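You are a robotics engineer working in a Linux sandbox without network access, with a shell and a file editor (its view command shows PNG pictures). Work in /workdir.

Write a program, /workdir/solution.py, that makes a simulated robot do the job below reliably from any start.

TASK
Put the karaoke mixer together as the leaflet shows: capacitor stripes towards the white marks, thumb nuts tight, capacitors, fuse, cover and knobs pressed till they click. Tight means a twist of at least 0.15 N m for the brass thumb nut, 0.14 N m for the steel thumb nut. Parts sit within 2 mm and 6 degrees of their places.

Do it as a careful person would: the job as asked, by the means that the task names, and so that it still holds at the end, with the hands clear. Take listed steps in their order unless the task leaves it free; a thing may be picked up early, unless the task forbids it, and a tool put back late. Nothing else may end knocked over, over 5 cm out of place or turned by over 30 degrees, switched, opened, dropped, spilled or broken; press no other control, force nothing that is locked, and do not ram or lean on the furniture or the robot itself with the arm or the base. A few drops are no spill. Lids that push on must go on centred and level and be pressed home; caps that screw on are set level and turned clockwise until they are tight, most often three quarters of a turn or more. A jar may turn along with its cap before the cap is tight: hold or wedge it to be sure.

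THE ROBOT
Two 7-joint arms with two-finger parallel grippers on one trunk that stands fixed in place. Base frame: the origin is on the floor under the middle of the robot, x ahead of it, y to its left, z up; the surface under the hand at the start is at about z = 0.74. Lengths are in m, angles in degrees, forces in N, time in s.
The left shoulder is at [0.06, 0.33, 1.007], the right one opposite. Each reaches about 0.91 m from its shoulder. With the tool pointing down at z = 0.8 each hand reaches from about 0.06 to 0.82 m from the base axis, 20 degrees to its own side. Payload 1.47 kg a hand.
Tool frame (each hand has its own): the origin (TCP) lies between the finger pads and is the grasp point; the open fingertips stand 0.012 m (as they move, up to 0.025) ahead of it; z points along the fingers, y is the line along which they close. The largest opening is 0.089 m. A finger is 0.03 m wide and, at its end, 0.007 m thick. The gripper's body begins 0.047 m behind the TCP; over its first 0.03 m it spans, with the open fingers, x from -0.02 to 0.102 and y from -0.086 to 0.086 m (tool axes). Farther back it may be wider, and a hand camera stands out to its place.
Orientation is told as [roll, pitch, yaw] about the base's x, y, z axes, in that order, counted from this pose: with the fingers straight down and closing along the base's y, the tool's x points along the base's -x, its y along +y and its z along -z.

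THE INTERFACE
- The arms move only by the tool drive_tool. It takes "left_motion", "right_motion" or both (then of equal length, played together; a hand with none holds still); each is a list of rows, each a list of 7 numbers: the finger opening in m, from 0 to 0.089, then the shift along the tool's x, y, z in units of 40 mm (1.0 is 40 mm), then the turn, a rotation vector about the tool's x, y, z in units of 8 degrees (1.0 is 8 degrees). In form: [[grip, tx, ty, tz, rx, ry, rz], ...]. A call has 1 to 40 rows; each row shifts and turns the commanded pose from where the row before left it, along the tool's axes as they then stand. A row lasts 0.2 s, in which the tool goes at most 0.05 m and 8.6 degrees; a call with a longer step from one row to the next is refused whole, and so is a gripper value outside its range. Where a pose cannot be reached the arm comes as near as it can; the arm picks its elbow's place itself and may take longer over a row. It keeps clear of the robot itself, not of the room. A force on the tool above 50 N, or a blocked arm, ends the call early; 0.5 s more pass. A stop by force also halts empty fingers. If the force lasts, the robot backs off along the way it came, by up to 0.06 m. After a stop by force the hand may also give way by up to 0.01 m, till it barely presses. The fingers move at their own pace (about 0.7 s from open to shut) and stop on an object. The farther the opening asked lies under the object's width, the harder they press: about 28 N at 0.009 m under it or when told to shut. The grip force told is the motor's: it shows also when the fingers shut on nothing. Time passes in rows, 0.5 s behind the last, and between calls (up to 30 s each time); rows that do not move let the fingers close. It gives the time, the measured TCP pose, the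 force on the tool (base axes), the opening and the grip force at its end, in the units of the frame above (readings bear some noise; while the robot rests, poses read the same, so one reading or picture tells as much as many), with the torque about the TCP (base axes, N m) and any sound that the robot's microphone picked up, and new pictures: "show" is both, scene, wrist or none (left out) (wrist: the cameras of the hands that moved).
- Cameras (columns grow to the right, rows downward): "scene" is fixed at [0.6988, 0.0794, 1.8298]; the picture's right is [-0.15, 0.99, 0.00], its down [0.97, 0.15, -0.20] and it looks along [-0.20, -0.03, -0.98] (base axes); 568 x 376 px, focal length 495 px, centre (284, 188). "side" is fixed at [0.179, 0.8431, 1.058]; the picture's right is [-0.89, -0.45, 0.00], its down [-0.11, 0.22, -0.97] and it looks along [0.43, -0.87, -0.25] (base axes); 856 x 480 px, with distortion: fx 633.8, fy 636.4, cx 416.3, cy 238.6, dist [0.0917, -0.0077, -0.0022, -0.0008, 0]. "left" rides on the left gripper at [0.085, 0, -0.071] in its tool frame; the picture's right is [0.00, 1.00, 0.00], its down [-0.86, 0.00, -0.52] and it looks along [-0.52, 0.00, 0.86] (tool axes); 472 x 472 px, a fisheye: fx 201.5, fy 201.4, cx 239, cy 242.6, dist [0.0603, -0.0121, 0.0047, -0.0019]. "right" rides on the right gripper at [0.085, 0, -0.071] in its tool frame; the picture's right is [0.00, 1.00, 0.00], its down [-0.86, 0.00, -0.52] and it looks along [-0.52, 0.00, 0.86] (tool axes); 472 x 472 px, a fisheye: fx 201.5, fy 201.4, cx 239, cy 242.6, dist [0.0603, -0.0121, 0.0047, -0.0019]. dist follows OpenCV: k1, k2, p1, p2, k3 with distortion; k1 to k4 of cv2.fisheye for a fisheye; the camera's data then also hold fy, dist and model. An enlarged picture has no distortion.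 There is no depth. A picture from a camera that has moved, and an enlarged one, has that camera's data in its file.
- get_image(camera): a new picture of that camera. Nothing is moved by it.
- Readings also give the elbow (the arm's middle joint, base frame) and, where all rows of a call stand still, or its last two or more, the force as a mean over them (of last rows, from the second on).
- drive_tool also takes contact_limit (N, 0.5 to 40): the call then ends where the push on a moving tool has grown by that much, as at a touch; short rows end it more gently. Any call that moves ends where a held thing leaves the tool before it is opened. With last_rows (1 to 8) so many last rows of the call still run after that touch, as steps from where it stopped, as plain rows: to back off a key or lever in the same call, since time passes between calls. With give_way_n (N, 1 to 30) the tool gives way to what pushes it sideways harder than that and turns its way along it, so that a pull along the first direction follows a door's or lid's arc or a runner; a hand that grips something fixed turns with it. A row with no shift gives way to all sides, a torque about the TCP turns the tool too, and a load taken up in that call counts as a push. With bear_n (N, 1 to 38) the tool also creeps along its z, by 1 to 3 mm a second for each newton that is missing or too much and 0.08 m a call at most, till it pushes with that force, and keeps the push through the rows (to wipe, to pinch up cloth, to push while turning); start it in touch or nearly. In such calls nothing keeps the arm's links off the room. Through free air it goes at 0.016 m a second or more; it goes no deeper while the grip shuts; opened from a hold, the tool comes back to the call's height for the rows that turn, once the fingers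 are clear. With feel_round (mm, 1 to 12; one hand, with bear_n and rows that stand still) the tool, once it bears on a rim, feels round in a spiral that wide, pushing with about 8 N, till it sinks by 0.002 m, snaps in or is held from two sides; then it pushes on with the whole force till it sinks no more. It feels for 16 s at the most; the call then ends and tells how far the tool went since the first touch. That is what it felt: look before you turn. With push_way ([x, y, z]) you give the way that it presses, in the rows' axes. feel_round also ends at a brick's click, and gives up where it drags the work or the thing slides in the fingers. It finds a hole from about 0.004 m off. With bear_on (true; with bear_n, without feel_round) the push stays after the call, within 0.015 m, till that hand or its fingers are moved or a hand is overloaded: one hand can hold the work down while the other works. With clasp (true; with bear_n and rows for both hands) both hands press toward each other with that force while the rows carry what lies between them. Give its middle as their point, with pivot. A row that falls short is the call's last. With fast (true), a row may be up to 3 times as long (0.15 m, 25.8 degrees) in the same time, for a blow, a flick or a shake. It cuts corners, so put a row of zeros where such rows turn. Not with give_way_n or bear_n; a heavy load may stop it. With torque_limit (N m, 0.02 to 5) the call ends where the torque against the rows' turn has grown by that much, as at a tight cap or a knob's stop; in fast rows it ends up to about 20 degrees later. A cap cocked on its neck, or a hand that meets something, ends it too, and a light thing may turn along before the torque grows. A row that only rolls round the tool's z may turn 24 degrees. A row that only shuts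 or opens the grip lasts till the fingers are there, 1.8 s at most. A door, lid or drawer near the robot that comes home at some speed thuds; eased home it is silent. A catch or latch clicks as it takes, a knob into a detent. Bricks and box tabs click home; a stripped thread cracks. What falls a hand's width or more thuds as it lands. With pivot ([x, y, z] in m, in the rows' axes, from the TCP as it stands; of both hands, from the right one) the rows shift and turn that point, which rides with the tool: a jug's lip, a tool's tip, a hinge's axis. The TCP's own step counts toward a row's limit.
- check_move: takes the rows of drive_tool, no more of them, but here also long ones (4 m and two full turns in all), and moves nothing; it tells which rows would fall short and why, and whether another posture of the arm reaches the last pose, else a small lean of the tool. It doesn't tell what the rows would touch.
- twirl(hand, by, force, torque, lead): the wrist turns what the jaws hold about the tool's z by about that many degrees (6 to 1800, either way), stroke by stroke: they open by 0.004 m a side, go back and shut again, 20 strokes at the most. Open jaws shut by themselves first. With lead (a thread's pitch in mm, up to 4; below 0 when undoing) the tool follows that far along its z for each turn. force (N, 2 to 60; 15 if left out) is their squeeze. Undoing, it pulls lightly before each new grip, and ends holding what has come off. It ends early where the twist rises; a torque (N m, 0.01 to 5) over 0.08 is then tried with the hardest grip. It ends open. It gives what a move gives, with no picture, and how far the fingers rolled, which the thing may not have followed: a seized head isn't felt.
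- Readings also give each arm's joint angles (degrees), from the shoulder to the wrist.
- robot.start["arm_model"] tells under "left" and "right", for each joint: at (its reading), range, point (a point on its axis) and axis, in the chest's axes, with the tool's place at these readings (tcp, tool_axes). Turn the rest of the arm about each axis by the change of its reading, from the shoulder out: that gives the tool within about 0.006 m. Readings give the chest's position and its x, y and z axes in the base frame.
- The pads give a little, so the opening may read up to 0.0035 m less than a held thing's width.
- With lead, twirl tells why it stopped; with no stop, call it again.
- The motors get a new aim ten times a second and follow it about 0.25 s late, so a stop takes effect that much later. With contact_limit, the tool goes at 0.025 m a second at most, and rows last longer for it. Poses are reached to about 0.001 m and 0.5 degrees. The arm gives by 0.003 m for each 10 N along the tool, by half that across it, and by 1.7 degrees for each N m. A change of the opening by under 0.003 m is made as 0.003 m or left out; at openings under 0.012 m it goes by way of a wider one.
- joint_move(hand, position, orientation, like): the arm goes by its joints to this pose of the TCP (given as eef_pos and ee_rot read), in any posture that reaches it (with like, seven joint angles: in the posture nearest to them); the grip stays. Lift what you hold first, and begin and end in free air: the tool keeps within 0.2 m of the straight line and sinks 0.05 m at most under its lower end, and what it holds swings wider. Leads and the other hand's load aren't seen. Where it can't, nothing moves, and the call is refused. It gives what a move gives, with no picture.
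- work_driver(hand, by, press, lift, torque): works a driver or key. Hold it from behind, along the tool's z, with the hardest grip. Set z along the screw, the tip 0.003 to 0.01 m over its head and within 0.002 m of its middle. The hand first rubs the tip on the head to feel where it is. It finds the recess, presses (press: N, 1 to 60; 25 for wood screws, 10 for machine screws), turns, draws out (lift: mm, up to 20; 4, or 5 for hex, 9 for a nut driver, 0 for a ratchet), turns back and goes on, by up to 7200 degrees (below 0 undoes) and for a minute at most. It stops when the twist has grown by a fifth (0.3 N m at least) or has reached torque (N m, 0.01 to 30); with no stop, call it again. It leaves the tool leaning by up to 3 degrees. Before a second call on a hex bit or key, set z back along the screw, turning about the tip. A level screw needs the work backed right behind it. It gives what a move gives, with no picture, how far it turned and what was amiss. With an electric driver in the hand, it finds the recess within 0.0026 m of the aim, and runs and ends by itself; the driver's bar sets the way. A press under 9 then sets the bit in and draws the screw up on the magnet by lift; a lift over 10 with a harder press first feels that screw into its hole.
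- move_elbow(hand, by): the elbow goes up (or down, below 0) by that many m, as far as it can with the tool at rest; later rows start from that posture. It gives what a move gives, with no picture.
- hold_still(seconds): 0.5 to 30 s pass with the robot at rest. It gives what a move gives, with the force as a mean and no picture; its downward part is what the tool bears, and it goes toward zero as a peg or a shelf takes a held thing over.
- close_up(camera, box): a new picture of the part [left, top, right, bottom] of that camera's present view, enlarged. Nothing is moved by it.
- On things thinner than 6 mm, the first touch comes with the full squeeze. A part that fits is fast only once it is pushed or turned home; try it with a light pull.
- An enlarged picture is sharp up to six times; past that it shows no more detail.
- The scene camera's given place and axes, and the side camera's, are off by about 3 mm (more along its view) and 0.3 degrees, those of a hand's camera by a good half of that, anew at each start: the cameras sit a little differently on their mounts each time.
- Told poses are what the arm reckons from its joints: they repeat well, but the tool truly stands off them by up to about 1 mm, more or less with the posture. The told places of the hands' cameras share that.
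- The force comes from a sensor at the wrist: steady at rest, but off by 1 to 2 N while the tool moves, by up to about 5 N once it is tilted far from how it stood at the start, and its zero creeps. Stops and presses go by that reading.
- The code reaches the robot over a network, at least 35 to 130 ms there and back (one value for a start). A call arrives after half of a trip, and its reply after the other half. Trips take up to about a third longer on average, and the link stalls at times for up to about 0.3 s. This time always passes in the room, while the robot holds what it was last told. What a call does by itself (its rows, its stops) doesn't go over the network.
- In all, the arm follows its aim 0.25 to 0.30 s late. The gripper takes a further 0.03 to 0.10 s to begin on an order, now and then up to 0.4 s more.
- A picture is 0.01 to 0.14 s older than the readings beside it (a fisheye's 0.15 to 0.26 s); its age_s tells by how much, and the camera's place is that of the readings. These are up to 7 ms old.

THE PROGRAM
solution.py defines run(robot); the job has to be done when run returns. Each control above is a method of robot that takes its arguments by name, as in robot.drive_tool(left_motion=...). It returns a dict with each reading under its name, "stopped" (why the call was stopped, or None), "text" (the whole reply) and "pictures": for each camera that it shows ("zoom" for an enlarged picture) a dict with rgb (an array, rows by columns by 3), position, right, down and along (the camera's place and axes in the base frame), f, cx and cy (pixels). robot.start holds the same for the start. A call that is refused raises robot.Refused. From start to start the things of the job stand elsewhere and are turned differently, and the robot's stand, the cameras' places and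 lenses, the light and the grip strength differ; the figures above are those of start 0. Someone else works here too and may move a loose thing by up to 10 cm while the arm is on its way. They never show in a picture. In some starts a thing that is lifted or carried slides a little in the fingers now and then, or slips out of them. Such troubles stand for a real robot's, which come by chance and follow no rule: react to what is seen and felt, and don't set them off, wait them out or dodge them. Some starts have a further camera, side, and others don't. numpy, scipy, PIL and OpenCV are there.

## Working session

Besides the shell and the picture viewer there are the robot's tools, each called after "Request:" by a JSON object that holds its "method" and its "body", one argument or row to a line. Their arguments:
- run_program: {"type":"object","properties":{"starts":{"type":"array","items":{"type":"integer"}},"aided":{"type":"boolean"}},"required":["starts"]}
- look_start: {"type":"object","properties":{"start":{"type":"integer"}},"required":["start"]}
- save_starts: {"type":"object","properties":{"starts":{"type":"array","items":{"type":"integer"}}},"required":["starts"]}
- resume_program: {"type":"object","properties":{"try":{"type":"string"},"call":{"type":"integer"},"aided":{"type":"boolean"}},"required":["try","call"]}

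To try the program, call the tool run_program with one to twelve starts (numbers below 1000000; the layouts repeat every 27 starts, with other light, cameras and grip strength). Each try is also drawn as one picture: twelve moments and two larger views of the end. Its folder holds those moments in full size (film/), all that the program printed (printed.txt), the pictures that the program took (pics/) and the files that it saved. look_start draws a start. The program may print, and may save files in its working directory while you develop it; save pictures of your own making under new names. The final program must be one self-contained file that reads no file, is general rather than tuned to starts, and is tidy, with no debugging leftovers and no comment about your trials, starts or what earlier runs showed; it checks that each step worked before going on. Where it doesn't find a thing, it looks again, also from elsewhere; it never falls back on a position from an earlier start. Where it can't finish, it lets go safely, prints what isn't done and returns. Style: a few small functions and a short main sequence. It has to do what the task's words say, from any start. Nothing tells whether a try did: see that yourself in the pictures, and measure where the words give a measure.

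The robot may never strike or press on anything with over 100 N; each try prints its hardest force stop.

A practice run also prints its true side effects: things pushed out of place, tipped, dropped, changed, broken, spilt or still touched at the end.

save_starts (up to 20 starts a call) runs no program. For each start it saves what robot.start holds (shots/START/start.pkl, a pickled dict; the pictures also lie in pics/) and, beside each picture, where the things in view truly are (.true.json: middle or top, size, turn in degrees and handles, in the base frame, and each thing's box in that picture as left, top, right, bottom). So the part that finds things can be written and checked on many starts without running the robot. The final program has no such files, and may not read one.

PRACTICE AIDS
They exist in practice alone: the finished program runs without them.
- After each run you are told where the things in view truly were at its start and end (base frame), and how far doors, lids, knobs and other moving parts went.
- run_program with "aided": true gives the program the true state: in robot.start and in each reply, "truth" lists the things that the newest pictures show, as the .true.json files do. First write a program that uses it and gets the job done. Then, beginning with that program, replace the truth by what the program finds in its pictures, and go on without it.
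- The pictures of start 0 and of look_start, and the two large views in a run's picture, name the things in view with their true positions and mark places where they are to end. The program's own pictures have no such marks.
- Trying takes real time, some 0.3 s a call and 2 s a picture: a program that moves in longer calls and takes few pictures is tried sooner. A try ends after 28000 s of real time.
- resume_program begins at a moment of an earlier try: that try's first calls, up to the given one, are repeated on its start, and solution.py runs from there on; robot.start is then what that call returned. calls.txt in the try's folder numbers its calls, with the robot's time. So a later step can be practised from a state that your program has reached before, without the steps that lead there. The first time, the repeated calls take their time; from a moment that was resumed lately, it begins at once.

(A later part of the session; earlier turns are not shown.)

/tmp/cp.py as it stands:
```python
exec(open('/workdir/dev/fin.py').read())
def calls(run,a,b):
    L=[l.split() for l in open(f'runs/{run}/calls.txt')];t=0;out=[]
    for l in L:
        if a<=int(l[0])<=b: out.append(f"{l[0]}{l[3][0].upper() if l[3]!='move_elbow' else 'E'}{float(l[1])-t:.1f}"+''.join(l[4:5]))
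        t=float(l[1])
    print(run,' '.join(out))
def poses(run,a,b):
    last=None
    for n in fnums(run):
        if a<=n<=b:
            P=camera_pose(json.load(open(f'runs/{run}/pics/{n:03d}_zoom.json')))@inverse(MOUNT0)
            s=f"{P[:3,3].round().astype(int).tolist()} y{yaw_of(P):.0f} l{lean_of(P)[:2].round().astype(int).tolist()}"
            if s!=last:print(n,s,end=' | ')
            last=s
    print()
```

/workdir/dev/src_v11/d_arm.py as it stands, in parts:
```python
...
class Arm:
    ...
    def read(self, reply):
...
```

Request:
{"method": "run_program", "body": {
  "starts": [300,301,302,303,304,305,306,307,326,373]
}}

```text
start 300: the program ran to its end; ended at 1128 s after 502 calls; force stops 0; side effects: none; picture: runs/044_start300/film.png
truly, at the start (base frame, m): mixer chassis middle [0.588, -0.101, 0.764], turned -93.0 degrees; ring transformer middle [0.6, 0.269, 0.752], turned -135.0 degrees; clamp disc middle [0.781, 0.151, 0.743], turned 174.0 degrees; black heat sink middle [0.475, -0.134, 0.758], turned -83.0 degrees; brown tone board middle [0.513, 0.22, 0.754], turned -89.0 degrees; radio module middle [0.584, -0.31, 0.748], turned 20.0 degrees; blue face plate middle [0.71, 0.061, 0.753], turned -89.0 degrees; brass thumb nut middle [0.594, 0.156, 0.745], turned -140.0 degrees; blue capacitor middle [0.609, -0.431, 0.756], turned -83.0 degrees; blue capacitor middle [0.654, -0.247, 0.756], turned 17.0 degrees; red fuse middle [0.703, -0.375, 0.743], turned 4.0 degrees; steel thumb nut middle [0.834, 0.229, 0.745], turned -107.0 degrees; steel thumb nut middle [0.521, 0.366, 0.745], turned -1.0 degrees; black knob middle [0.763, -0.417, 0.748], turned -79.0 degrees; black knob middle [0.757, -0.356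, 0.748], turned 77.0 degrees; black knob middle [0.606, -0.259, 0.748], turned -75.0 degrees
truly, at the end (base frame, m): mixer chassis middle [0.588, -0.101, 0.764], turned -93.0 degrees; ring transformer middle [0.625, -0.022, 0.759], turned -33.0 degrees; clamp disc middle [0.624, -0.021, 0.774], turned 126.0 degrees; black heat sink middle [0.617, -0.185, 0.769], turned -93.0 degrees; brown tone board middle [0.554, -0.1, 0.771], turned -93.0 degrees; radio module middle [0.557, -0.038, 0.766], turned -93.0 degrees; blue face plate middle [0.555, -0.1, 0.76], turned -93.0 degrees; brass thumb nut middle [0.625, -0.022, 0.783], turned -172.0 degrees; blue capacitor middle [0.622, -0.077, 0.767], turned -94.0 degrees; blue capacitor middle [0.621, -0.111, 0.767], turned -93.0 degrees; red fuse middle [0.619, -0.144, 0.764], turned 88.0 degrees; steel thumb nut middle [0.56, 0.001, 0.779], turned 149.0 degrees; steel thumb nut middle [0.55, -0.2, 0.779], turned -52.0 degrees; black knob middle [0.553, -0.136, 0.783], turned 12.0 degrees; black knob middle [0.554, -0.108, 0.783], turned -1.0 degrees; black knob middle [0.555, -0.08, 0.783], turned -165.0 degrees
The mixer is put together.

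start 301: the program ran to its end; ended at 1080 s after 488 calls; force stops 0; side effects: none; picture: runs/044_start301/film.png
truly, at the start (base frame, m): mixer chassis middle [0.628, -0.105, 0.764], turned -89.0 degrees; ring transformer middle [0.845, 0.203, 0.752], turned -92.0 degrees; clamp disc middle [0.699, 0.24, 0.743], turned 32.0 degrees; black heat sink middle [0.668, -0.493, 0.758], turned 88.0 degrees; brown tone board middle [0.585, 0.331, 0.754], turned 118.0 degrees; radio module middle [0.572, -0.286, 0.748], turned 101.0 degrees; blue face plate middle [0.76, 0.07, 0.753], turned -90.0 degrees; brass thumb nut middle [0.71, 0.357, 0.745], turned -103.0 degrees; blue capacitor middle [0.669, -0.299, 0.756], turned 115.0 degrees; blue capacitor middle [0.532, -0.227, 0.756], turned -29.0 degrees; red fuse middle [0.633, -0.405, 0.743], turned 98.0 degrees; steel thumb nut middle [0.672, 0.047, 0.745], turned 178.0 degrees; steel thumb nut middle [0.581, 0.068, 0.745], turned -27.0 degrees; black knob middle [0.62, -0.254, 0.748], turned -14.0 degrees; black knob middle [0.51, -0.023, 0.748], turned 44.0 degrees; black knob middle [0.616, -0.349, 0.748], turned 108.0 degrees
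truly, at the end (base frame, m): mixer chassis middle [0.628, -0.104, 0.764], turned -89.0 degrees; ring transformer middle [0.66, -0.023, 0.759], turned -106.0 degrees; clamp disc middle [0.66, -0.023, 0.774], turned 35.0 degrees; black heat sink middle [0.662, -0.185, 0.769], turned -89.0 degrees; brown tone board middle [0.595, -0.104, 0.771], turned -89.0 degrees; radio module middle [0.593, -0.042, 0.766], turned -89.0 degrees; blue face plate middle [0.595, -0.105, 0.76], turned -89.0 degrees; brass thumb nut middle [0.66, -0.023, 0.783], turned -116.0 degrees; blue capacitor middle [0.661, -0.078, 0.767], turned -88.0 degrees; blue capacitor middle [0.661, -0.112, 0.767], turned -89.0 degrees; red fuse middle [0.662, -0.145, 0.764], turned 91.0 degrees; steel thumb nut middle [0.596, -0.205, 0.779], turned 157.0 degrees; steel thumb nut middle [0.594, -0.003, 0.779], turned -143.0 degrees; black knob middle [0.595, -0.14, 0.783], turned -15.0 degrees; black knob middle [0.594, -0.084, 0.783], turned 14.0 degrees; black knob middle [0.595, -0.112, 0.783], turned 139.0 degrees
The mixer is put together.

start 302: the program ran to its end; ended at 1115 s after 513 calls; force stops 0; side effects: none; picture: runs/044_start302/film.png
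truly, at the start (base frame, m): mixer chassis middle [0.534, 0.013, 0.764], turned -89.0 degrees; ring transformer middle [0.566, 0.467, 0.752], turned 120.0 degrees; clamp disc middle [0.581, 0.355, 0.743], turned 157.0 degrees; black heat sink middle [0.526, -0.322, 0.758], turned 73.0 degrees; brown tone board middle [0.465, 0.292, 0.754], turned -90.0 degrees; radio module middle [0.655, -0.311, 0.748], turned -95.0 degrees; blue face plate middle [0.655, 0.223, 0.753], turned -92.0 degrees; brass thumb nut middle [0.588, 0.234, 0.745], turned 42.0 degrees; blue capacitor middle [0.56, -0.156, 0.756], turned -60.0 degrees; blue capacitor middle [0.423, -0.357, 0.756], turned 80.0 degrees; red fuse middle [0.472, -0.3, 0.743], turned 141.0 degrees; steel thumb nut middle [0.743, 0.286, 0.745], turned 55.0 degrees; steel thumb nut middle [0.408, 0.335, 0.745], turned -169.0 degrees; black knob middle [0.513, -0.264, 0.748], turned 44.0 degrees; black knob middle [0.478, -0.371, 0.748], turned -167.0 degrees; black knob middle [0.434, -0.064, 0.748], turned 33.0 degrees
truly, at the end (base frame, m): mixer chassis middle [0.534, 0.014, 0.764], turned -89.0 degrees; ring transformer middle [0.567, 0.095, 0.759], turned 75.0 degrees; clamp disc middle [0.566, 0.095, 0.774], turned 155.0 degrees; black heat sink middle [0.568, -0.068, 0.769], turned 91.0 degrees; brown tone board middle [0.5, 0.013, 0.771], turned -89.0 degrees; radio module middle [0.5, 0.075, 0.766], turned -89.0 degrees; blue face plate middle [0.501, 0.013, 0.76], turned -89.0 degrees; brass thumb nut middle [0.566, 0.095, 0.783], turned -166.0 degrees; blue capacitor middle [0.567, 0.006, 0.767], turned -89.0 degrees; blue capacitor middle [0.567, 0.04, 0.767], turned -89.0 degrees; red fuse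 middle [0.568, -0.027, 0.764], turned 90.0 degrees; steel thumb nut middle [0.502, -0.087, 0.779], turned 92.0 degrees; steel thumb nut middle [0.5, 0.115, 0.779], turned 143.0 degrees; black knob middle [0.5, 0.005, 0.783], turned 115.0 degrees; black knob middle [0.501, -0.023, 0.783], turned -74.0 degrees; black knob middle [0.5, 0.033, 0.783], turned 60.0 degrees
The mixer is put together.

start 303: the program ran to its end; ended at 1101 s after 498 calls; force stops 0; side effects: none; picture: runs/044_start303/film.png
truly, at the start (base frame, m): mixer chassis middle [0.602, -0.103, 0.764], turned -89.0 degrees; ring transformer middle [0.653, 0.118, 0.752], turned -94.0 degrees; clamp disc middle [0.829, 0.214, 0.743], turned -58.0 degrees; black heat sink middle [0.622, -0.301, 0.758], turned -89.0 degrees; brown tone board middle [0.571, 0.176, 0.754], turned -97.0 degrees; radio module middle [0.742, -0.437, 0.748], turned 2.0 degrees; blue face plate middle [0.744, 0.063, 0.753], turned -98.0 degrees; brass thumb nut middle [0.71, 0.211, 0.745], turned 89.0 degrees; blue capacitor middle [0.577, -0.259, 0.756], turned 95.0 degrees; blue capacitor middle [0.5, -0.079, 0.756], turned 82.0 degrees; red fuse middle [0.729, -0.359, 0.743], turned 156.0 degrees; steel thumb nut middle [0.76, 0.285, 0.745], turned -21.0 degrees; steel thumb nut middle [0.667, 0.326, 0.745], turned 9.0 degrees; black knob middle [0.664, -0.346, 0.748], turned 103.0 degrees; black knob middle [0.704, -0.532, 0.748], turned 146.0 degrees; black knob middle [0.601, -0.415, 0.748], turned 148.0 degrees
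truly, at the end (base frame, m): mixer chassis middle [0.602, -0.103, 0.764], turned -89.0 degrees; ring transformer middle [0.633, -0.021, 0.759], turned 13.0 degrees; clamp disc middle [0.633, -0.022, 0.774], turned -65.0 degrees; black heat sink middle [0.637, -0.184, 0.769], turned -89.0 degrees; brown tone board middle [0.568, -0.104, 0.771], turned -89.0 degrees; radio module middle [0.567, -0.042, 0.766], turned -89.0 degrees; blue face plate middle [0.57, -0.103, 0.76], turned -89.0 degrees; brass thumb nut middle [0.633, -0.021, 0.783], turned 71.0 degrees; blue capacitor middle [0.635, -0.11, 0.767], turned -89.0 degrees; blue capacitor middle [0.635, -0.076, 0.767], turned -88.0 degrees; red fuse middle [0.636, -0.143, 0.764], turned 91.0 degrees; steel thumb nut middle [0.567, -0.003, 0.779], turned 20.0 degrees; steel thumb nut middle [0.571, -0.204, 0.779], turned -24.0 degrees; black knob middle [0.569, -0.14, 0.783], turned 108.0 degrees; black knob middle [0.568, -0.084, 0.783], turned 159.0 degrees; black knob middle [0.569, -0.112, 0.783], turned -118.0 degrees
The mixer is put together.

start 304: the program ran to its end; ended at 1063 s after 467 calls; force stops 0; side effects: none; picture: runs/044_start304/film.png
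truly, at the start (base frame, m): mixer chassis middle [0.534, -0.123, 0.764], turned -84.0 degrees; ring transformer middle [0.533, 0.329, 0.752], turned 158.0 degrees; clamp disc middle [0.746, 0.284, 0.743], turned -176.0 degrees; black heat sink middle [0.544, -0.447, 0.758], turned -33.0 degrees; brown tone board middle [0.444, 0.155, 0.754], turned -91.0 degrees; radio module middle [0.57, -0.29, 0.748], turned 64.0 degrees; blue face plate middle [0.703, 0.167, 0.753], turned 9.0 degrees; brass thumb nut middle [0.418, -0.082, 0.745], turned 129.0 degrees; blue capacitor middle [0.478, -0.311, 0.756], turned -167.0 degrees; blue capacitor middle [0.686, -0.41, 0.756], turned -28.0 degrees; red fuse middle [0.431, -0.518, 0.743], turned 81.0 degrees; steel thumb nut middle [0.413, -0.026, 0.745], turned -162.0 degrees; steel thumb nut middle [0.51, 0.192, 0.745], turned -168.0 degrees; black knob middle [0.534, -0.39, 0.748], turned -117.0 degrees; black knob middle [0.46, -0.463, 0.748], turned -179.0 degrees; black knob middle [0.58, -0.376, 0.748], turned -149.0 degrees
truly, at the end (base frame, m): mixer chassis middle [0.532, -0.123, 0.764], turned -85.0 degrees; ring transformer middle [0.558, -0.04, 0.759], turned 110.0 degrees; clamp disc middle [0.558, -0.04, 0.774], turned -170.0 degrees; black heat sink middle [0.573, -0.201, 0.769], turned -85.0 degrees; brown tone board middle [0.499, -0.127, 0.771], turned -85.0 degrees; radio module middle [0.493, -0.065, 0.766], turned -85.0 degrees; blue face plate middle [0.5, -0.127, 0.76], turned -84.0 degrees; brass thumb nut middle [0.558, -0.04, 0.783], turned 97.0 degrees; blue capacitor middle [0.566, -0.128, 0.767], turned -86.0 degrees; blue capacitor middle [0.563, -0.094, 0.767], turned -84.0 degrees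; red fuse middle [0.569, -0.161, 0.764], turned 95.0 degrees; steel thumb nut middle [0.49, -0.026, 0.779], turned -143.0 degrees; steel thumb nut middle [0.509, -0.227, 0.779], turned 48.0 degrees; black knob middle [0.502, -0.163, 0.783], turned -108.0 degrees; black knob middle [0.5, -0.135, 0.783], turned -147.0 degrees; black knob middle [0.497, -0.107, 0.783], turned -177.0 degrees
The mixer is put together.

start 305: the program ran to its end; ended at 1414 s after 1095 calls; force stops 0; side effects: none; picture: runs/044_start305/film.png
truly, at the start (base frame, m): mixer chassis middle [0.623, 0.038, 0.764], turned -91.0 degrees; ring transformer middle [0.662, 0.4, 0.752], turned 92.0 degrees; clamp disc middle [0.795, 0.484, 0.743], turned 167.0 degrees; black heat sink middle [0.578, -0.165, 0.758], turned 150.0 degrees; brown tone board middle [0.542, 0.308, 0.754], turned -89.0 degrees; radio module middle [0.633, -0.234, 0.748], turned -125.0 degrees; blue face plate middle [0.74, 0.185, 0.753], turned -87.0 degrees; brass thumb nut middle [0.595, 0.205, 0.745], turned 5.0 degrees; blue capacitor middle [0.598, -0.353, 0.756], turned -30.0 degrees; blue capacitor middle [0.655, -0.313, 0.756], turned 102.0 degrees; red fuse middle [0.51, 0.036, 0.743], turned 123.0 degrees; steel thumb nut middle [0.641, 0.242, 0.745], turned 144.0 degrees; steel thumb nut middle [0.805, 0.268, 0.745], turned -62.0 degrees; black knob middle [0.531, -0.35, 0.748], turned -162.0 degrees; black knob middle [0.645, -0.146, 0.748], turned -158.0 degrees; black knob middle [0.596, -0.316, 0.748], turned -2.0 degrees
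truly, at the end (base frame, m): mixer chassis middle [0.623, 0.037, 0.764], turned -91.0 degrees; ring transformer middle [0.658, 0.118, 0.759], turned 40.0 degrees; clamp disc middle [0.795, 0.484, 0.743], turned 167.0 degrees; black heat sink middle [0.578, -0.165, 0.758], turned 150.0 degrees; brown tone board middle [0.542, 0.308, 0.754], turned -89.0 degrees; radio module middle [0.633, -0.234, 0.748], turned -125.0 degrees; blue face plate middle [0.74, 0.185, 0.753], turned -87.0 degrees; brass thumb nut middle [0.595, 0.205, 0.745], turned 5.0 degrees; blue capacitor middle [0.598, -0.353, 0.756], turned -30.0 degrees; blue capacitor middle [0.655, -0.313, 0.756], turned 102.0 degrees; red fuse middle [0.51, 0.036, 0.743], turned 123.0 degrees; steel thumb nut middle [0.641, 0.242, 0.745], turned 144.0 degrees; steel thumb nut middle [0.805, 0.268, 0.745], turned -62.0 degrees; black knob middle [0.531, -0.35, 0.748], turned -162.0 degrees; black knob middle [0.645, -0.146, 0.748], turned -158.0 degrees; black knob middle [0.596, -0.316, 0.748], turned -2.0 degrees
Cannot go on: the transformer is not where it was seen
Not done: transformer, clamp disc, brass thumb nut, capacitor, capacitor, fuse, heat sink, tone board, radio module, face plate, steel thumb nut, steel thumb nut, silver knob, black knob, black knob, black knob, cover

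start 306: the program ran to its end; ended at 1230 s after 539 calls; force stops 0; side effects: none; picture: runs/044_start306/film.png
truly, at the start (base frame, m): mixer chassis middle [0.696, -0.031, 0.764], turned -90.0 degrees; ring transformer middle [0.696, 0.188, 0.752], turned 11.0 degrees; clamp disc middle [0.83, 0.296, 0.743], turned 124.0 degrees; black heat sink middle [0.607, -0.239, 0.758], turned -161.0 degrees; brown tone board middle [0.622, 0.264, 0.754], turned -89.0 degrees; radio module middle [0.753, -0.4, 0.748], turned 137.0 degrees; blue face plate middle [0.81, 0.12, 0.753], turned -90.0 degrees; brass thumb nut middle [0.724, 0.396, 0.745], turned 135.0 degrees; blue capacitor middle [0.65, -0.353, 0.756], turned -61.0 degrees; blue capacitor middle [0.707, -0.187, 0.756], turned 134.0 degrees; red fuse middle [0.687, -0.284, 0.743], turned 73.0 degrees; steel thumb nut middle [0.565, 0.311, 0.745], turned -128.0 degrees; steel thumb nut middle [0.732, 0.453, 0.745], turned 64.0 degrees; black knob middle [0.694, -0.236, 0.748], turned 26.0 degrees; black knob middle [0.56, 0.088, 0.748], turned 59.0 degrees; black knob middle [0.598, -0.02, 0.748], turned -98.0 degrees
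truly, at the end (base frame, m): mixer chassis middle [0.684, 0.004, 0.764], turned -83.0 degrees; ring transformer middle [0.707, 0.088, 0.759], turned 123.0 degrees; clamp disc middle [0.708, 0.089, 0.774], turned 99.0 degrees; black heat sink middle [0.727, -0.074, 0.769], turned -84.0 degrees; brown tone board middle [0.651, 0.001, 0.771], turned -83.0 degrees; radio module middle [0.643, 0.063, 0.766], turned -83.0 degrees; blue face plate middle [0.651, 0.0, 0.76], turned -83.0 degrees; brass thumb nut middle [0.707, 0.089, 0.783], turned 106.0 degrees; blue capacitor middle [0.713, 0.035, 0.768], turned -83.0 degrees; blue capacitor middle [0.718, 0.0, 0.767], turned -86.0 degrees; red fuse middle [0.722, -0.032, 0.764], turned 96.0 degrees; steel thumb nut middle [0.639, 0.101, 0.779], turned 161.0 degrees; steel thumb nut middle [0.663, -0.1, 0.779], turned -100.0 degrees; black knob middle [0.655, -0.035, 0.783], turned -15.0 degrees; black knob middle [0.651, -0.007, 0.783], turned 24.0 degrees; black knob middle [0.648, 0.021, 0.783], turned -156.0 degrees
The mixer is put together.

start 307: the program ran to its end; ended at 1067 s after 489 calls; force stops 0; side effects: none; picture: runs/044_start307/film.png
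truly, at the start (base frame, m): mixer chassis middle [0.574, -0.113, 0.764], turned -97.0 degrees; ring transformer middle [0.61, 0.062, 0.752], turned -68.0 degrees; clamp disc middle [0.695, 0.32, 0.743], turned -50.0 degrees; black heat sink middle [0.603, -0.519, 0.758], turned -14.0 degrees; brown tone board middle [0.493, 0.172, 0.754], turned -94.0 degrees; radio module middle [0.685, -0.507, 0.748], turned 30.0 degrees; blue face plate middle [0.7, 0.041, 0.753], turned -91.0 degrees; brass thumb nut middle [0.774, 0.163, 0.745], turned 145.0 degrees; blue capacitor middle [0.539, -0.308, 0.756], turned -110.0 degrees; blue capacitor middle [0.643, -0.306, 0.756], turned 94.0 degrees; red fuse middle [0.461, -0.062, 0.743], turned 77.0 degrees; steel thumb nut middle [0.579, 0.134, 0.745], turned 43.0 degrees; steel thumb nut middle [0.836, 0.123, 0.745], turned -77.0 degrees; black knob middle [0.637, -0.411, 0.748], turned -115.0 degrees; black knob middle [0.488, -0.3, 0.748], turned -57.0 degrees; black knob middle [0.579, -0.287, 0.748], turned -128.0 degrees
truly, at the end (base frame, m): mixer chassis middle [0.573, -0.112, 0.764], turned -98.0 degrees; ring transformer middle [0.616, -0.037, 0.759], turned 29.0 degrees; clamp disc middle [0.617, -0.037, 0.774], turned -58.0 degrees; black heat sink middle [0.595, -0.198, 0.769], turned 82.0 degrees; brown tone board middle [0.54, -0.108, 0.771], turned -98.0 degrees; radio module middle [0.548, -0.046, 0.766], turned -98.0 degrees; blue face plate middle [0.541, -0.109, 0.76], turned -98.0 degrees; brass thumb nut middle [0.617, -0.037, 0.783], turned 102.0 degrees; blue capacitor middle [0.605, -0.125, 0.767], turned -98.0 degrees; blue capacitor middle [0.61, -0.091, 0.767], turned -98.0 degrees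; red fuse middle [0.6, -0.157, 0.764], turned -98.0 degrees; steel thumb nut middle [0.527, -0.208, 0.779], turned -28.0 degrees; steel thumb nut middle [0.554, -0.008, 0.779], turned -123.0 degrees; black knob middle [0.535, -0.144, 0.783], turned -112.0 degrees; black knob middle [0.543, -0.089, 0.783], turned -78.0 degrees; black knob middle [0.539, -0.116, 0.783], turned -85.0 degrees
The mixer is put together.

start 326: the program ran to its end; ended at 1076 s after 493 calls; force stops 0; side effects: none; picture: runs/044_start326/film.png
truly, at the start (base frame, m): mixer chassis middle [0.638, -0.04, 0.764], turned -95.0 degrees; ring transformer middle [0.658, 0.179, 0.752], turned 118.0 degrees; clamp disc middle [0.728, 0.399, 0.743], turned -149.0 degrees; black heat sink middle [0.778, -0.363, 0.758], turned -36.0 degrees; brown tone board middle [0.561, 0.237, 0.754], turned 83.0 degrees; radio module middle [0.642, -0.406, 0.748], turned 95.0 degrees; blue face plate middle [0.76, 0.12, 0.753], turned -90.0 degrees; brass thumb nut middle [0.713, 0.271, 0.745], turned -7.0 degrees; blue capacitor middle [0.537, -0.408, 0.756], turned 148.0 degrees; blue capacitor middle [0.623, -0.204, 0.756], turned -84.0 degrees; red fuse middle [0.595, -0.244, 0.743], turned 126.0 degrees; steel thumb nut middle [0.64, 0.341, 0.745], turned -24.0 degrees; steel thumb nut middle [0.874, 0.247, 0.745], turned 100.0 degrees; black knob middle [0.686, -0.21, 0.748], turned 121.0 degrees; black knob middle [0.725, -0.318, 0.748], turned -169.0 degrees; black knob middle [0.546, -0.246, 0.748], turned 32.0 degrees
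truly, at the end (base frame, m): mixer chassis middle [0.638, -0.04, 0.764], turned -94.0 degrees; ring transformer middle [0.677, 0.038, 0.759], turned -178.0 degrees; clamp disc middle [0.677, 0.038, 0.774], turned -154.0 degrees; black heat sink middle [0.665, -0.125, 0.769], turned 85.0 degrees; brown tone board middle [0.604, -0.038, 0.771], turned -94.0 degrees; radio module middle [0.609, 0.024, 0.766], turned -95.0 degrees; blue face plate middle [0.605, -0.038, 0.76], turned -95.0 degrees; brass thumb nut middle [0.677, 0.038, 0.783], turned -29.0 degrees; blue capacitor middle [0.673, -0.017, 0.767], turned -94.0 degrees; blue capacitor middle [0.67, -0.051, 0.767], turned -95.0 degrees; red fuse middle [0.668, -0.084, 0.764], turned 85.0 degrees; steel thumb nut middle [0.597, -0.138, 0.779], turned -132.0 degrees; steel thumb nut middle [0.613, 0.063, 0.779], turned 109.0 degrees; black knob middle [0.604, -0.046, 0.783], turned 177.0 degrees; black knob middle [0.606, -0.018, 0.783], turned 160.0 degrees; black knob middle [0.601, -0.074, 0.783], turned 23.0 degrees
The mixer is put together.

start 373: the program ran to its end; ended at 1202 s after 577 calls; force stops 0; side effects: none; picture: runs/044_start373/film.png
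truly, at the start (base frame, m): mixer chassis middle [0.683, 0.048, 0.764], turned -90.0 degrees; ring transformer middle [0.872, 0.343, 0.752], turned 147.0 degrees; clamp disc middle [0.566, 0.125, 0.743], turned 16.0 degrees; black heat sink middle [0.854, -0.346, 0.758], turned 104.0 degrees; brown tone board middle [0.621, 0.294, 0.754], turned -90.0 degrees; radio module middle [0.716, -0.188, 0.748], turned 7.0 degrees; blue face plate middle [0.81, 0.145, 0.753], turned -91.0 degrees; brass thumb nut middle [0.678, 0.468, 0.745], turned 136.0 degrees; blue capacitor middle [0.661, -0.23, 0.756], turned 115.0 degrees; blue capacitor middle [0.586, -0.313, 0.756], turned 90.0 degrees; red fuse middle [0.566, 0.061, 0.743], turned -80.0 degrees; steel thumb nut middle [0.767, 0.36, 0.745], turned -57.0 degrees; steel thumb nut middle [0.555, 0.338, 0.745], turned 154.0 degrees; black knob middle [0.573, -0.045, 0.748], turned -62.0 degrees; black knob middle [0.75, -0.108, 0.748], turned -180.0 degrees; black knob middle [0.763, -0.355, 0.748], turned 40.0 degrees
truly, at the end (base frame, m): mixer chassis middle [0.683, 0.048, 0.764], turned -90.0 degrees; ring transformer middle [0.715, 0.13, 0.759], turned 133.0 degrees; clamp disc middle [0.715, 0.13, 0.774], turned 90.0 degrees; black heat sink middle [0.854, -0.346, 0.758], turned 104.0 degrees; brown tone board middle [0.621, 0.294, 0.754], turned -90.0 degrees; radio module middle [0.716, -0.188, 0.748], turned 7.0 degrees; blue face plate middle [0.81, 0.145, 0.753], turned -91.0 degrees; brass thumb nut middle [0.715, 0.129, 0.783], turned 122.0 degrees; blue capacitor middle [0.716, 0.074, 0.767], turned -90.0 degrees; blue capacitor middle [0.716, 0.04, 0.767], turned -90.0 degrees; red fuse middle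 [0.692, -0.251, 0.743], turned -120.0 degrees; steel thumb nut middle [0.767, 0.36, 0.745], turned -57.0 degrees; steel thumb nut middle [0.555, 0.338, 0.745], turned 154.0 degrees; black knob middle [0.573, -0.045, 0.748], turned -62.0 degrees; black knob middle [0.75, -0.108, 0.748], turned -180.0 degrees; black knob middle [0.763, -0.355, 0.748], turned 40.0 degrees
Cannot go on: the mixer is not where it was seen
Not done: fuse, heat sink, tone board, radio module, face plate, steel thumb nut, steel thumb nut, silver knob, black knob, black knob, black knob, cover
```

```bash
cd /workdir; python3 - <<'E'
exec(open('/tmp/cp.py').read())
calls('044_start305',48,200);poses('044_start305',48,200)
print()
calls('044_start373',170,330);poses('044_start373',170,330)
E
cat src/e_world.py
```

```text
044_start305 48C0.1 49D1.9 50D1.3 51D1.1 52H1.0 53C0.1 54D1.9 55D2.1 56D2.2 57H1.1 58C0.0 59D2.7 60H1.1 61C0.1 62D2.3 63H1.0 64C0.1 65D10.8 66H1.1 67C0.1 68D1.9 69D1.3 70D1.2 71H1.1 72C0.1 73D1.8 74D3.2 75D2.3 76H1.1 77C0.2 78D2.5 79H1.1 80C0.1 81D2.1 82H1.1 83C0.1 84D8.3 85H1.0 86C0.1 87C0.1 88D2.1 89H1.1 90C0.0 91C0.1 92D2.0 93H1.1 94C0.0 95C0.1 96D2.8 97E1.1 98D3.0 99H1.1 100C0.1 101C0.1 102D2.8 103H1.1 104C0.1 105C0.1 106D1.9 107H1.1 108C0.1 109C0.0 110D3.5 111D2.1 112H1.0 113C0.1 114D2.4 115H1.0 116C0.1 117D2.1 118H1.1 119C0.1 120D1.8 121H1.1 122C0.1 123D7.4 124H1.1 125C0.1 126C0.1 127D2.8 128H1.0 129C0.1 130C0.1 131D1.9 132H1.1 133C0.1 134C0.1 135D2.7 136E1.1 137D2.9 138H1.1 139C0.1 140C0.1 141D1.9 142H1.1 143C0.0 144C0.1 145D2.0 146H1.1 147C0.0 148C0.1 149D3.5 150D2.3 151H1.0 152C0.1 153D2.1 154H1.1 155C0.1 156D2.5 157H1.1 158C0.1 159D2.0 160H1.1 161C0.0 162D8.6 163H1.1 164C0.1 165C0.0 166D2.1 167H1.1 168C0.1 169C0.1 170D1.9 171H1.1 172C0.1 173C0.0 174D2.8 175E1.1 176D3.0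 177H1.0 178C0.1 179C0.1 180D2.9 181H1.0 182C0.1 183C0.1 184D1.9 185H1.1 186C0.1 187C0.1 188D3.4 189E1.3 190D3.1 191H1.1 192C0.1 193D2.5 194H1.1 195C0.1 196D2.5 197H1.1 198C0.1 199D2.2 200H1.1
48 [641, -210, 1060] y-90 l[15, 0] | 55 [662, 400, 830] y45 l[0, 0] | 61 [661, 400, 776] y45 l[0, 0] | 68 [640, 259, 1060] y90 l[-15, 0] | 71 [640, 558, 1061] y90 l[-15, 0] | 75 [460, 408, 1059] y90 l[-15, 0] | 79 [653, 311, 830] y-180 l[0, 0] | 85 [653, 312, 776] y180 l[0, 0] | 91 [640, 103, 1060] y90 l[-15, 0] | 94 [640, 403, 1061] y90 l[-15, 0] | 98 [458, 253, 1061] y90 l[-15, 0] | 102 [640, 560, 1060] y90 l[-15, 0] | 106 [640, 385, 1062] y90 l[-15, 0] | 111 [640, 210, 1060] y90 l[-15, 0] | 118 [640, -561, 1060] y-90 l[15, 0] | 122 [640, -386, 1060] y-90 l[15, 0] | 126 [640, -210, 1060] y-90 l[15, 0] | 132 [545, 375, 831] y45 l[-3, 3] | 135 [542, 359, 1060] y90 l[-15, 0] | 139 [542, 561, 1060] y90 l[-15, 0] | 142 [400, 510, 1060] y90 l[-15, 0] | 146 [639, 561, 1060] y90 l[-15, 0] | 150 [640, 385, 1060] y90 l[-15, 0] | 154 [641, 210, 1061] y90 l[-15, 0] | 161 [640, -561, 1061] y-90 l[15, 0] | 165 [640, -386, 1059] y-90 l[15, 0] | 170 [640, -211, 1060] y-90 l[15, 0] | 175 [545, 288, 830] y60 l[0, 0] | 179 [543, 274, 1060] y90 l[-15, 0] | 182 [544, 560, 1061] y90 l[-15, 0] | 185 [401, 423, 1059] y90 l[-15, 0] | 189 [639, 561, 1061] y90 l[-15, 0] | 193 [640, 385, 1060] y90 l[-15, 0] | 197 [640, 210, 1060] y90 l[-15, 0] | 

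044_start373 170H1.1 171C0.0 172C0.1 173D1.6 174D1.1 175D2.6 176D1.4 177D1.4 178D1.4 179D1.0 180D1.0 181H1.1 182C0.1 183C0.0 184D20.3 185E1.2 186D2.2 187H1.1 188C0.1 189D16.9 190D1.6 191D1.0 192D1.6 193D5.7 194D3.4 195D1.0 196D1.6 197D4.9 198D3.9 199H1.1 200C0.1 201D1.7 202D1.6 203D1.0 204H1.0 205C0.1 206D1.7 207D2.2 208D2.1 209H1.1 210C0.0 211D2.5 212H1.1 213C0.0 214D1.9 215H1.1 216C0.0 217D19.8 218E1.0 219D4.0 220H1.0 221C0.1 222D3.3 223D1.6 224D1.0 225D1.6 226D3.5 227D3.4 228D1.0 229D1.6 230D4.2 231D7.3 232H1.1 233C0.0 234D1.7 235D1.7 236D1.0 237H1.1 238C0.0 239D1.7 240D3.5 241H1.0 242C0.1 243C0.0 244D1.6 245D1.5 246D2.6 247D1.4 248D1.5 249D1.4 250D1.0 251H1.0 252C0.1 253C0.0 254D7.0 255E1.1 256D4.5 257H1.1 258C0.1 259D1.8 260D1.3 261D1.2 262H1.0 263C0.1 264D1.8 265D7.6 266H1.0 267C0.1 268C0.1 269D1.5 270D7.2 271E1.1 272D2.7 273H1.1 274C0.0 275C0.1 276D3.6 277E1.1 278D5.3 279D3.5 280D1.0 281D1.8 282E1.1 283D2.1 284H1.1 285C0.0 286D1.7 287D1.3 288D1.0 289H1.0 290C0.1 291D1.8 292E1.0 293D6.7 294H1.0 295C0.2 296C0.0 297D1.6 298E1.0 299D7.1 300D2.7 301H1.1 302C0.0 303C0.1 304D3.5 305E1.1 306D5.3 307D3.7 308D1.0 309D1.8 310D2.2 311H1.0 312C0.1 313D1.7 314D1.2 315D1.0 316H1.1 317C0.1 318D1.8 319D6.7 320H1.1 321C0.1 322C0.0 323D1.5 324E1.1 325D7.1 326D2.7 327H1.1 328C0.0 329C0.1 330D3.6
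171 [658, -230, 834] y175 l[0, 0] | 180 [589, -391, 1060] y-90 l[15, 0] | 183 [590, -91, 1060] y-90 l[15, 0] | 186 [399, -240, 1060] y-90 l[15, 0] | 191 [601, -128, 834] y82 l[-8, 1] | 196 [603, -129, 781] y81 l[-8, 1] | 200 [715, 75, 808] y180 l[0, -8] | 212 [715, 75, 837] y179 l[0, -9] | 219 [584, -312, 833] y-45 l[0, 0] | 232 [591, -105, 835] y135 l[-6, -6] | 238 [590, -104, 782] y135 l[-6, -6] | 243 [640, 23, 1060] y90 l[-15, 0] | 246 [640, 323, 1061] y90 l[-15, 0] | 249 [514, 173, 1059] y90 l[-15, 0] | 255 [681, 0, 840] y-155 l[3, -7] | 268 [555, 140, 834] y-60 l[-7, -4] | 273 [555, 139, 781] y-61 l[-7, -4] | 277 [715, 41, 807] y-90 l[-8, 0] | 287 [713, 40, 834] y-91 l[-8, 0] | 294 [570, 40, 820] y-79 l[59, 12] | 299 [568, 37, 762] y-80 l[63, 11] | 303 [717, -14, 801] y90 l[26, 0] | 304 [717, -13, 801] y90 l[26, 0] | 311 [640, 182, 1059] y90 l[-15, 0] | 322 [678, -273, 820] y-120 l[55, -32] | 327 [679, -273, 763] y-119 l[56, -31] | 


# ---------------------------------------------------------------- the bench

MAP_CORNER, MAP_SIZE = np.array([150, -800]), np.array([1000, 1600])
PLAIN = 0.42     # the least agreement at which a thing counts as seen anywhere
OUTLINED = 0.36  # the same for the mixer, by its edges alone
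FAINT = 0.3      # the same for a part at its seat


@dataclass(eq=False)
class Thing:
    kind: Kind
    pose: np.ndarray
    lost: object = None  # if it was found after a fall: the thing as it was before

    def body(self):
        return self.kind.solids, self.pose

    def region(self, margin=0):
        return apply(self.pose, corners(self.kind.solids) + margin * CUBE)

    def settled(self):
        """Whether it rests on the bench in the usual way."""
        return np.allclose(self.pose[2], (shift(z=BENCH) @ rests(self.kind)[0])[2], atol=0.05)

    def core(self):
        """Points over which nothing else can lie."""
        middle = self.region().mean(0)
        if self.settled():
            return [(*middle[:2], BENCH)]
        return [middle] if self.kind.long else [middle, *(self.region() + middle) / 2]

    def regions(self, margin):
        """What to take pictures of: a small thing as a whole, a long one by halves."""
        region = self.region(margin)
        halves = [(region + end.mean(0)) / 2 for end in (region[:4], region[4:])]
        return halves if self.kind.long else [region]


def cells(points):
    x, y = (np.clip(points[..., axis] - MAP_CORNER[axis] + 0.5, 0, MAP_SIZE[axis] - 1).astype(int) for axis in (0, 1))
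    return x, y


def relief(bodies):
    """A map of the heights of these bodies (solids, pose) over the bench, with a cell for each mm."""
    shapes = [apply(pose, rims(solid, 2)[:, :3] if solid.round else corners([solid]))
              for solids, pose in bodies for solid in solids]
    heights = np.zeros(MAP_SIZE, np.float32)
    for points in sorted(shapes, key=lambda points: points[:, 2].max()):
        hull = cv2.convexHull(np.int32(points[:, 1::-1] - MAP_CORNER[::-1] + 0.5))
        cv2.fillConvexPoly(heights, hull, points[:, 2].max() - BENCH)
    return heights


def overturned(kind):
    return shift(z=corners(kind.solids)[-1, 2]) @ turn(x=180)


def rests(kind, count=4):
    """How a thing of this kind may rest, the usual way first: on its foot, on so many sides, on its top."""
    if kind is LEAFLET:
        return [turn(z=-90) @ turn(x=75)]
    half = corners(kind.solids)[-1]
    sides = [shift(z=half[k % 2]) @ turn(y=90) @ turn(z=90 * k) for k in range(count) if not kind.long]
    top = [overturned(kind)] if kind in (CAPACITOR, HEAT_SINK, KNOB, BIG_KNOB, RADIO) else []
    return sides if kind is FUSE else [np.eye(4), *sides, *top]


class Bench:
    """The arms, and all that they know of the things before them."""

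    def __init__(self, robot):
        self.arms = [Arm(robot, "left"), Arm(robot, "right")]
        self.things, self.backdrop, self.refuted = [], [], []
        self.clutter = np.zeros(MAP_SIZE, np.uint8)
        self.ground = []        # places where things have stood, so that there is bench between them
        self.fallen = set()     # the kinds of which one has left the fingers
        self.todo = list(STEPS)
        self.chassis = CHASSIS  # with all that has been fitted to it
        self.span = 375         # how far the kit spreads along the wall from the middle of its leaflet

    def known(self, kind):
        return [thing for thing in self.things if thing.kind is kind]

    @property
    def mixer(self):
        return self.known(self.chassis)[0]

    def tick_off(self):
        """Notes that the first step is done: its part belongs to the mixer from now on."""
        step, mixer = self.todo.pop(0), self.mixer
        solids = [solid._replace(middle=tuple(np.add(solid.middle, step.seat))) for solid in step.kind.solids]
        self.chassis = mixer.kind = replace(self.chassis, solids=self.chassis.solids + solids)

    def bodies(self, but=None):
        return [thing.body() for thing in self.things if thing is not but and thing.kind is not LEAFLET] + self.backdrop

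    def neighbours(self):
        """The room to leave for other leaflets: along the wall on the right, beyond the last part that lies there."""
        if not self.backdrop:
            return []
        (_, leaflet), (_, ground) = self.backdrop
        x, y, _ = apply(inverse(ground), [thing.pose[:3, 3] for thing in self.things]).T
        self.span = x[y > -50].max(initial=self.span)
        return [(SHEET, leaflet @ shift(self.span + middle)) for middle in (260, 680)]

    def missing(self):
        kinds = [self.chassis, LEAFLET] + [step.kind for step in self.todo]
        for thing in self.things + [arm.load for arm in self.arms if arm.load]:
            kinds.remove(thing.kind)
        return kinds

    def vacant(self, x, y, z):
        """Whether no known thing lies over this point."""
        return in_sight(self.bodies(), np.array([x, y, 2000]), np.array([[x, y, z + 2]]))[0]

    def doubt(self, thing):
        """What speaks against a find: a close look has refuted it before, it lies oddly, or far from the kit."""
        place = thing.pose[:3, 3]
        refuted = sum(each.kind is thing.kind and length(each.pose[:3, 3] - place) < 15
                      and each.pose[2, :3] @ thing.pose[2, :3] > 0.7 for each in self.refuted)
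        return 0.15 * refuted + 0.05 * (not thing.settled()) + max(0, abs(place[1]) - 450) / 1000

    def credible(self, found):
        """Those of these finds (agreement, thing) that are plain and still missing, the surest first."""
        for score, thing in best_first((score - self.doubt(thing), thing) for score, thing in found):
            if score > PLAIN and thing.kind in self.missing() and all(self.vacant(*point) for point in thing.core()):
                log("found", thing.kind.name, round(score, 2), thing.pose[:3, 3], round(bearing(thing.pose[:, 1]) - 90), thing.settled() or thing.pose[:3, 2] * 57)
                yield thing

    def find(self, kinds, views):
        """Notes the missing things of these kinds that the views show settled on the bench."""
        found = [(score, Thing(kind, pose)) for kind in dict.fromkeys(self.missing()) if kind in kinds
                 for score, pose in search(kind, rests(kind)[0], BENCH, views, self.vacant)]
        for thing in self.credible(found):
            self.things.append(thing)
            self.ground += list(thing.region()[:, :2])
            bodies = [thing.body()]
            if thing.kind is LEAFLET:
                bodies = self.backdrop = [(SHEET, thing.pose), (WALL, thing.pose @ turn(x=-75))]
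            for view in views:
                view.block(bodies)

    def find_fallen(self, lost, views):
        """Notes a lost thing that may also lie on its side, on others or aslant, if half of the views show it."""
        def possible(x, y, z):
            borne = x > front if z < BENCH + 8 else not self.vacant(x, y, z - 9 - max(kind.solids[0].half) / 5)
            shown = np.mean([view.inside(view.project((x, y, z))) for view in views]) >= 0.5
            return borne and shown and self.vacant(x, y, z)

        kind, front = lost.kind, np.min(self.ground, 0)[0] - 50
        ways = product(rests(kind, 4 // (kind.symmetry or 4)), np.arange(BENCH, BENCH + 50, 6))
        searches = [search(kind, rest, floor, views, possible) for rest, floor in ways]
        found = sum(searches, [])
        for _, level in best_first(each for some in searches for each in some[:2])[:6]:
            score, aslant = tumble(kind, level, views)
            if near(aslant, level, 50, 50):
                found.append((score - 0.06, aslant))  # a freer fit always agrees a little better
        self.things += islice(self.credible((score, Thing(kind, pose, lost)) for score, pose in found), 1)

    def find_clutter(self, views):
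        """Notes where the views show something other than the bench, the known things and their shadows."""
        places = grid(750, 4) + (640, 0, BENCH)
        seen, bare = np.zeros((2, len(places)), bool)
        for view in views:
            shown = np.flatnonzero(view.inside(view.project(places)))
            shown = shown[view.unblocked(places[shown])]
            columns, rows = view.project(places[shown]).astype(int).T
            contrast = cv2.morphologyEx(np.log(view.rgb[..., 1] + 10), cv2.MORPH_GRADIENT, np.ones((5, 5)))
            seen[shown] = True
            bare[shown] |= ((contrast < 0.13) & (view.likeness("pale") > 0.5))[rows, columns]
        self.clutter[:] = 0
        self.clutter[cells(places[seen & ~bare])] = 1
        heights = np.minimum(relief(self.bodies()), 50)
        shaded = (cv2.dilate(heights, np.ones((19, 19))) > 0) | (cv2.blur(heights, (71, 71)) > 6)
        specks = cv2.boxFilter(self.clutter, -1, (21, 21), normalize=False) < 9
        self.clutter = cv2.dilate(self.clutter * ~(shaded | specks), np.ones((13, 13)))


class Terrain:
    """The obstacles on the bench, with ever wider margins around them."""

    def __init__(self, bench, but=None):
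        self.heights, self.clutter = relief(bench.bodies(but) + bench.neighbours()), bench.clutter
        self.ground = bench.ground
        self.margins = [(cv2.dilate(self.heights, cv2.getStructuringElement(cv2.MORPH_ELLIPSE, (size, size))), cost)
                        for size, cost in ((1, 12), (5, 6), (11, 2), (23, 0.6))]

    def has_room(self, kind, pose):
        """Whether a thing of this kind stays clear of all others at this pose."""
        low, high = corners(kind.solids)[[0, -1]]
        where = cells(apply(pose, np.mgrid[low[0]:high[0]:30j, low[1]:high[1]:15j, low[2]:high[2]:2j].T))
        return not ((self.margins[1][0][where] > 1) | (self.clutter[where] > 0)).any()

    def clash(self, poses, points):
        """A cost that grows as these points of a hand or a part near an obstacle, for each of its poses."""
        poses = np.float32(shift(z=-BENCH) @ poses)
        places = np.float32(points) @ poses[:, :3, :3].swapaxes(1, 2) + poses[:, None, :3, 3]
        where, heights = cells(places), places[..., 2]
        costs = sum(cost * np.sqrt(np.maximum(tops[where] - heights, 0).max(1)) for tops, cost in self.margins)
        return costs + np.sqrt((self.clutter[where] * (heights < 35)).sum(1))
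```

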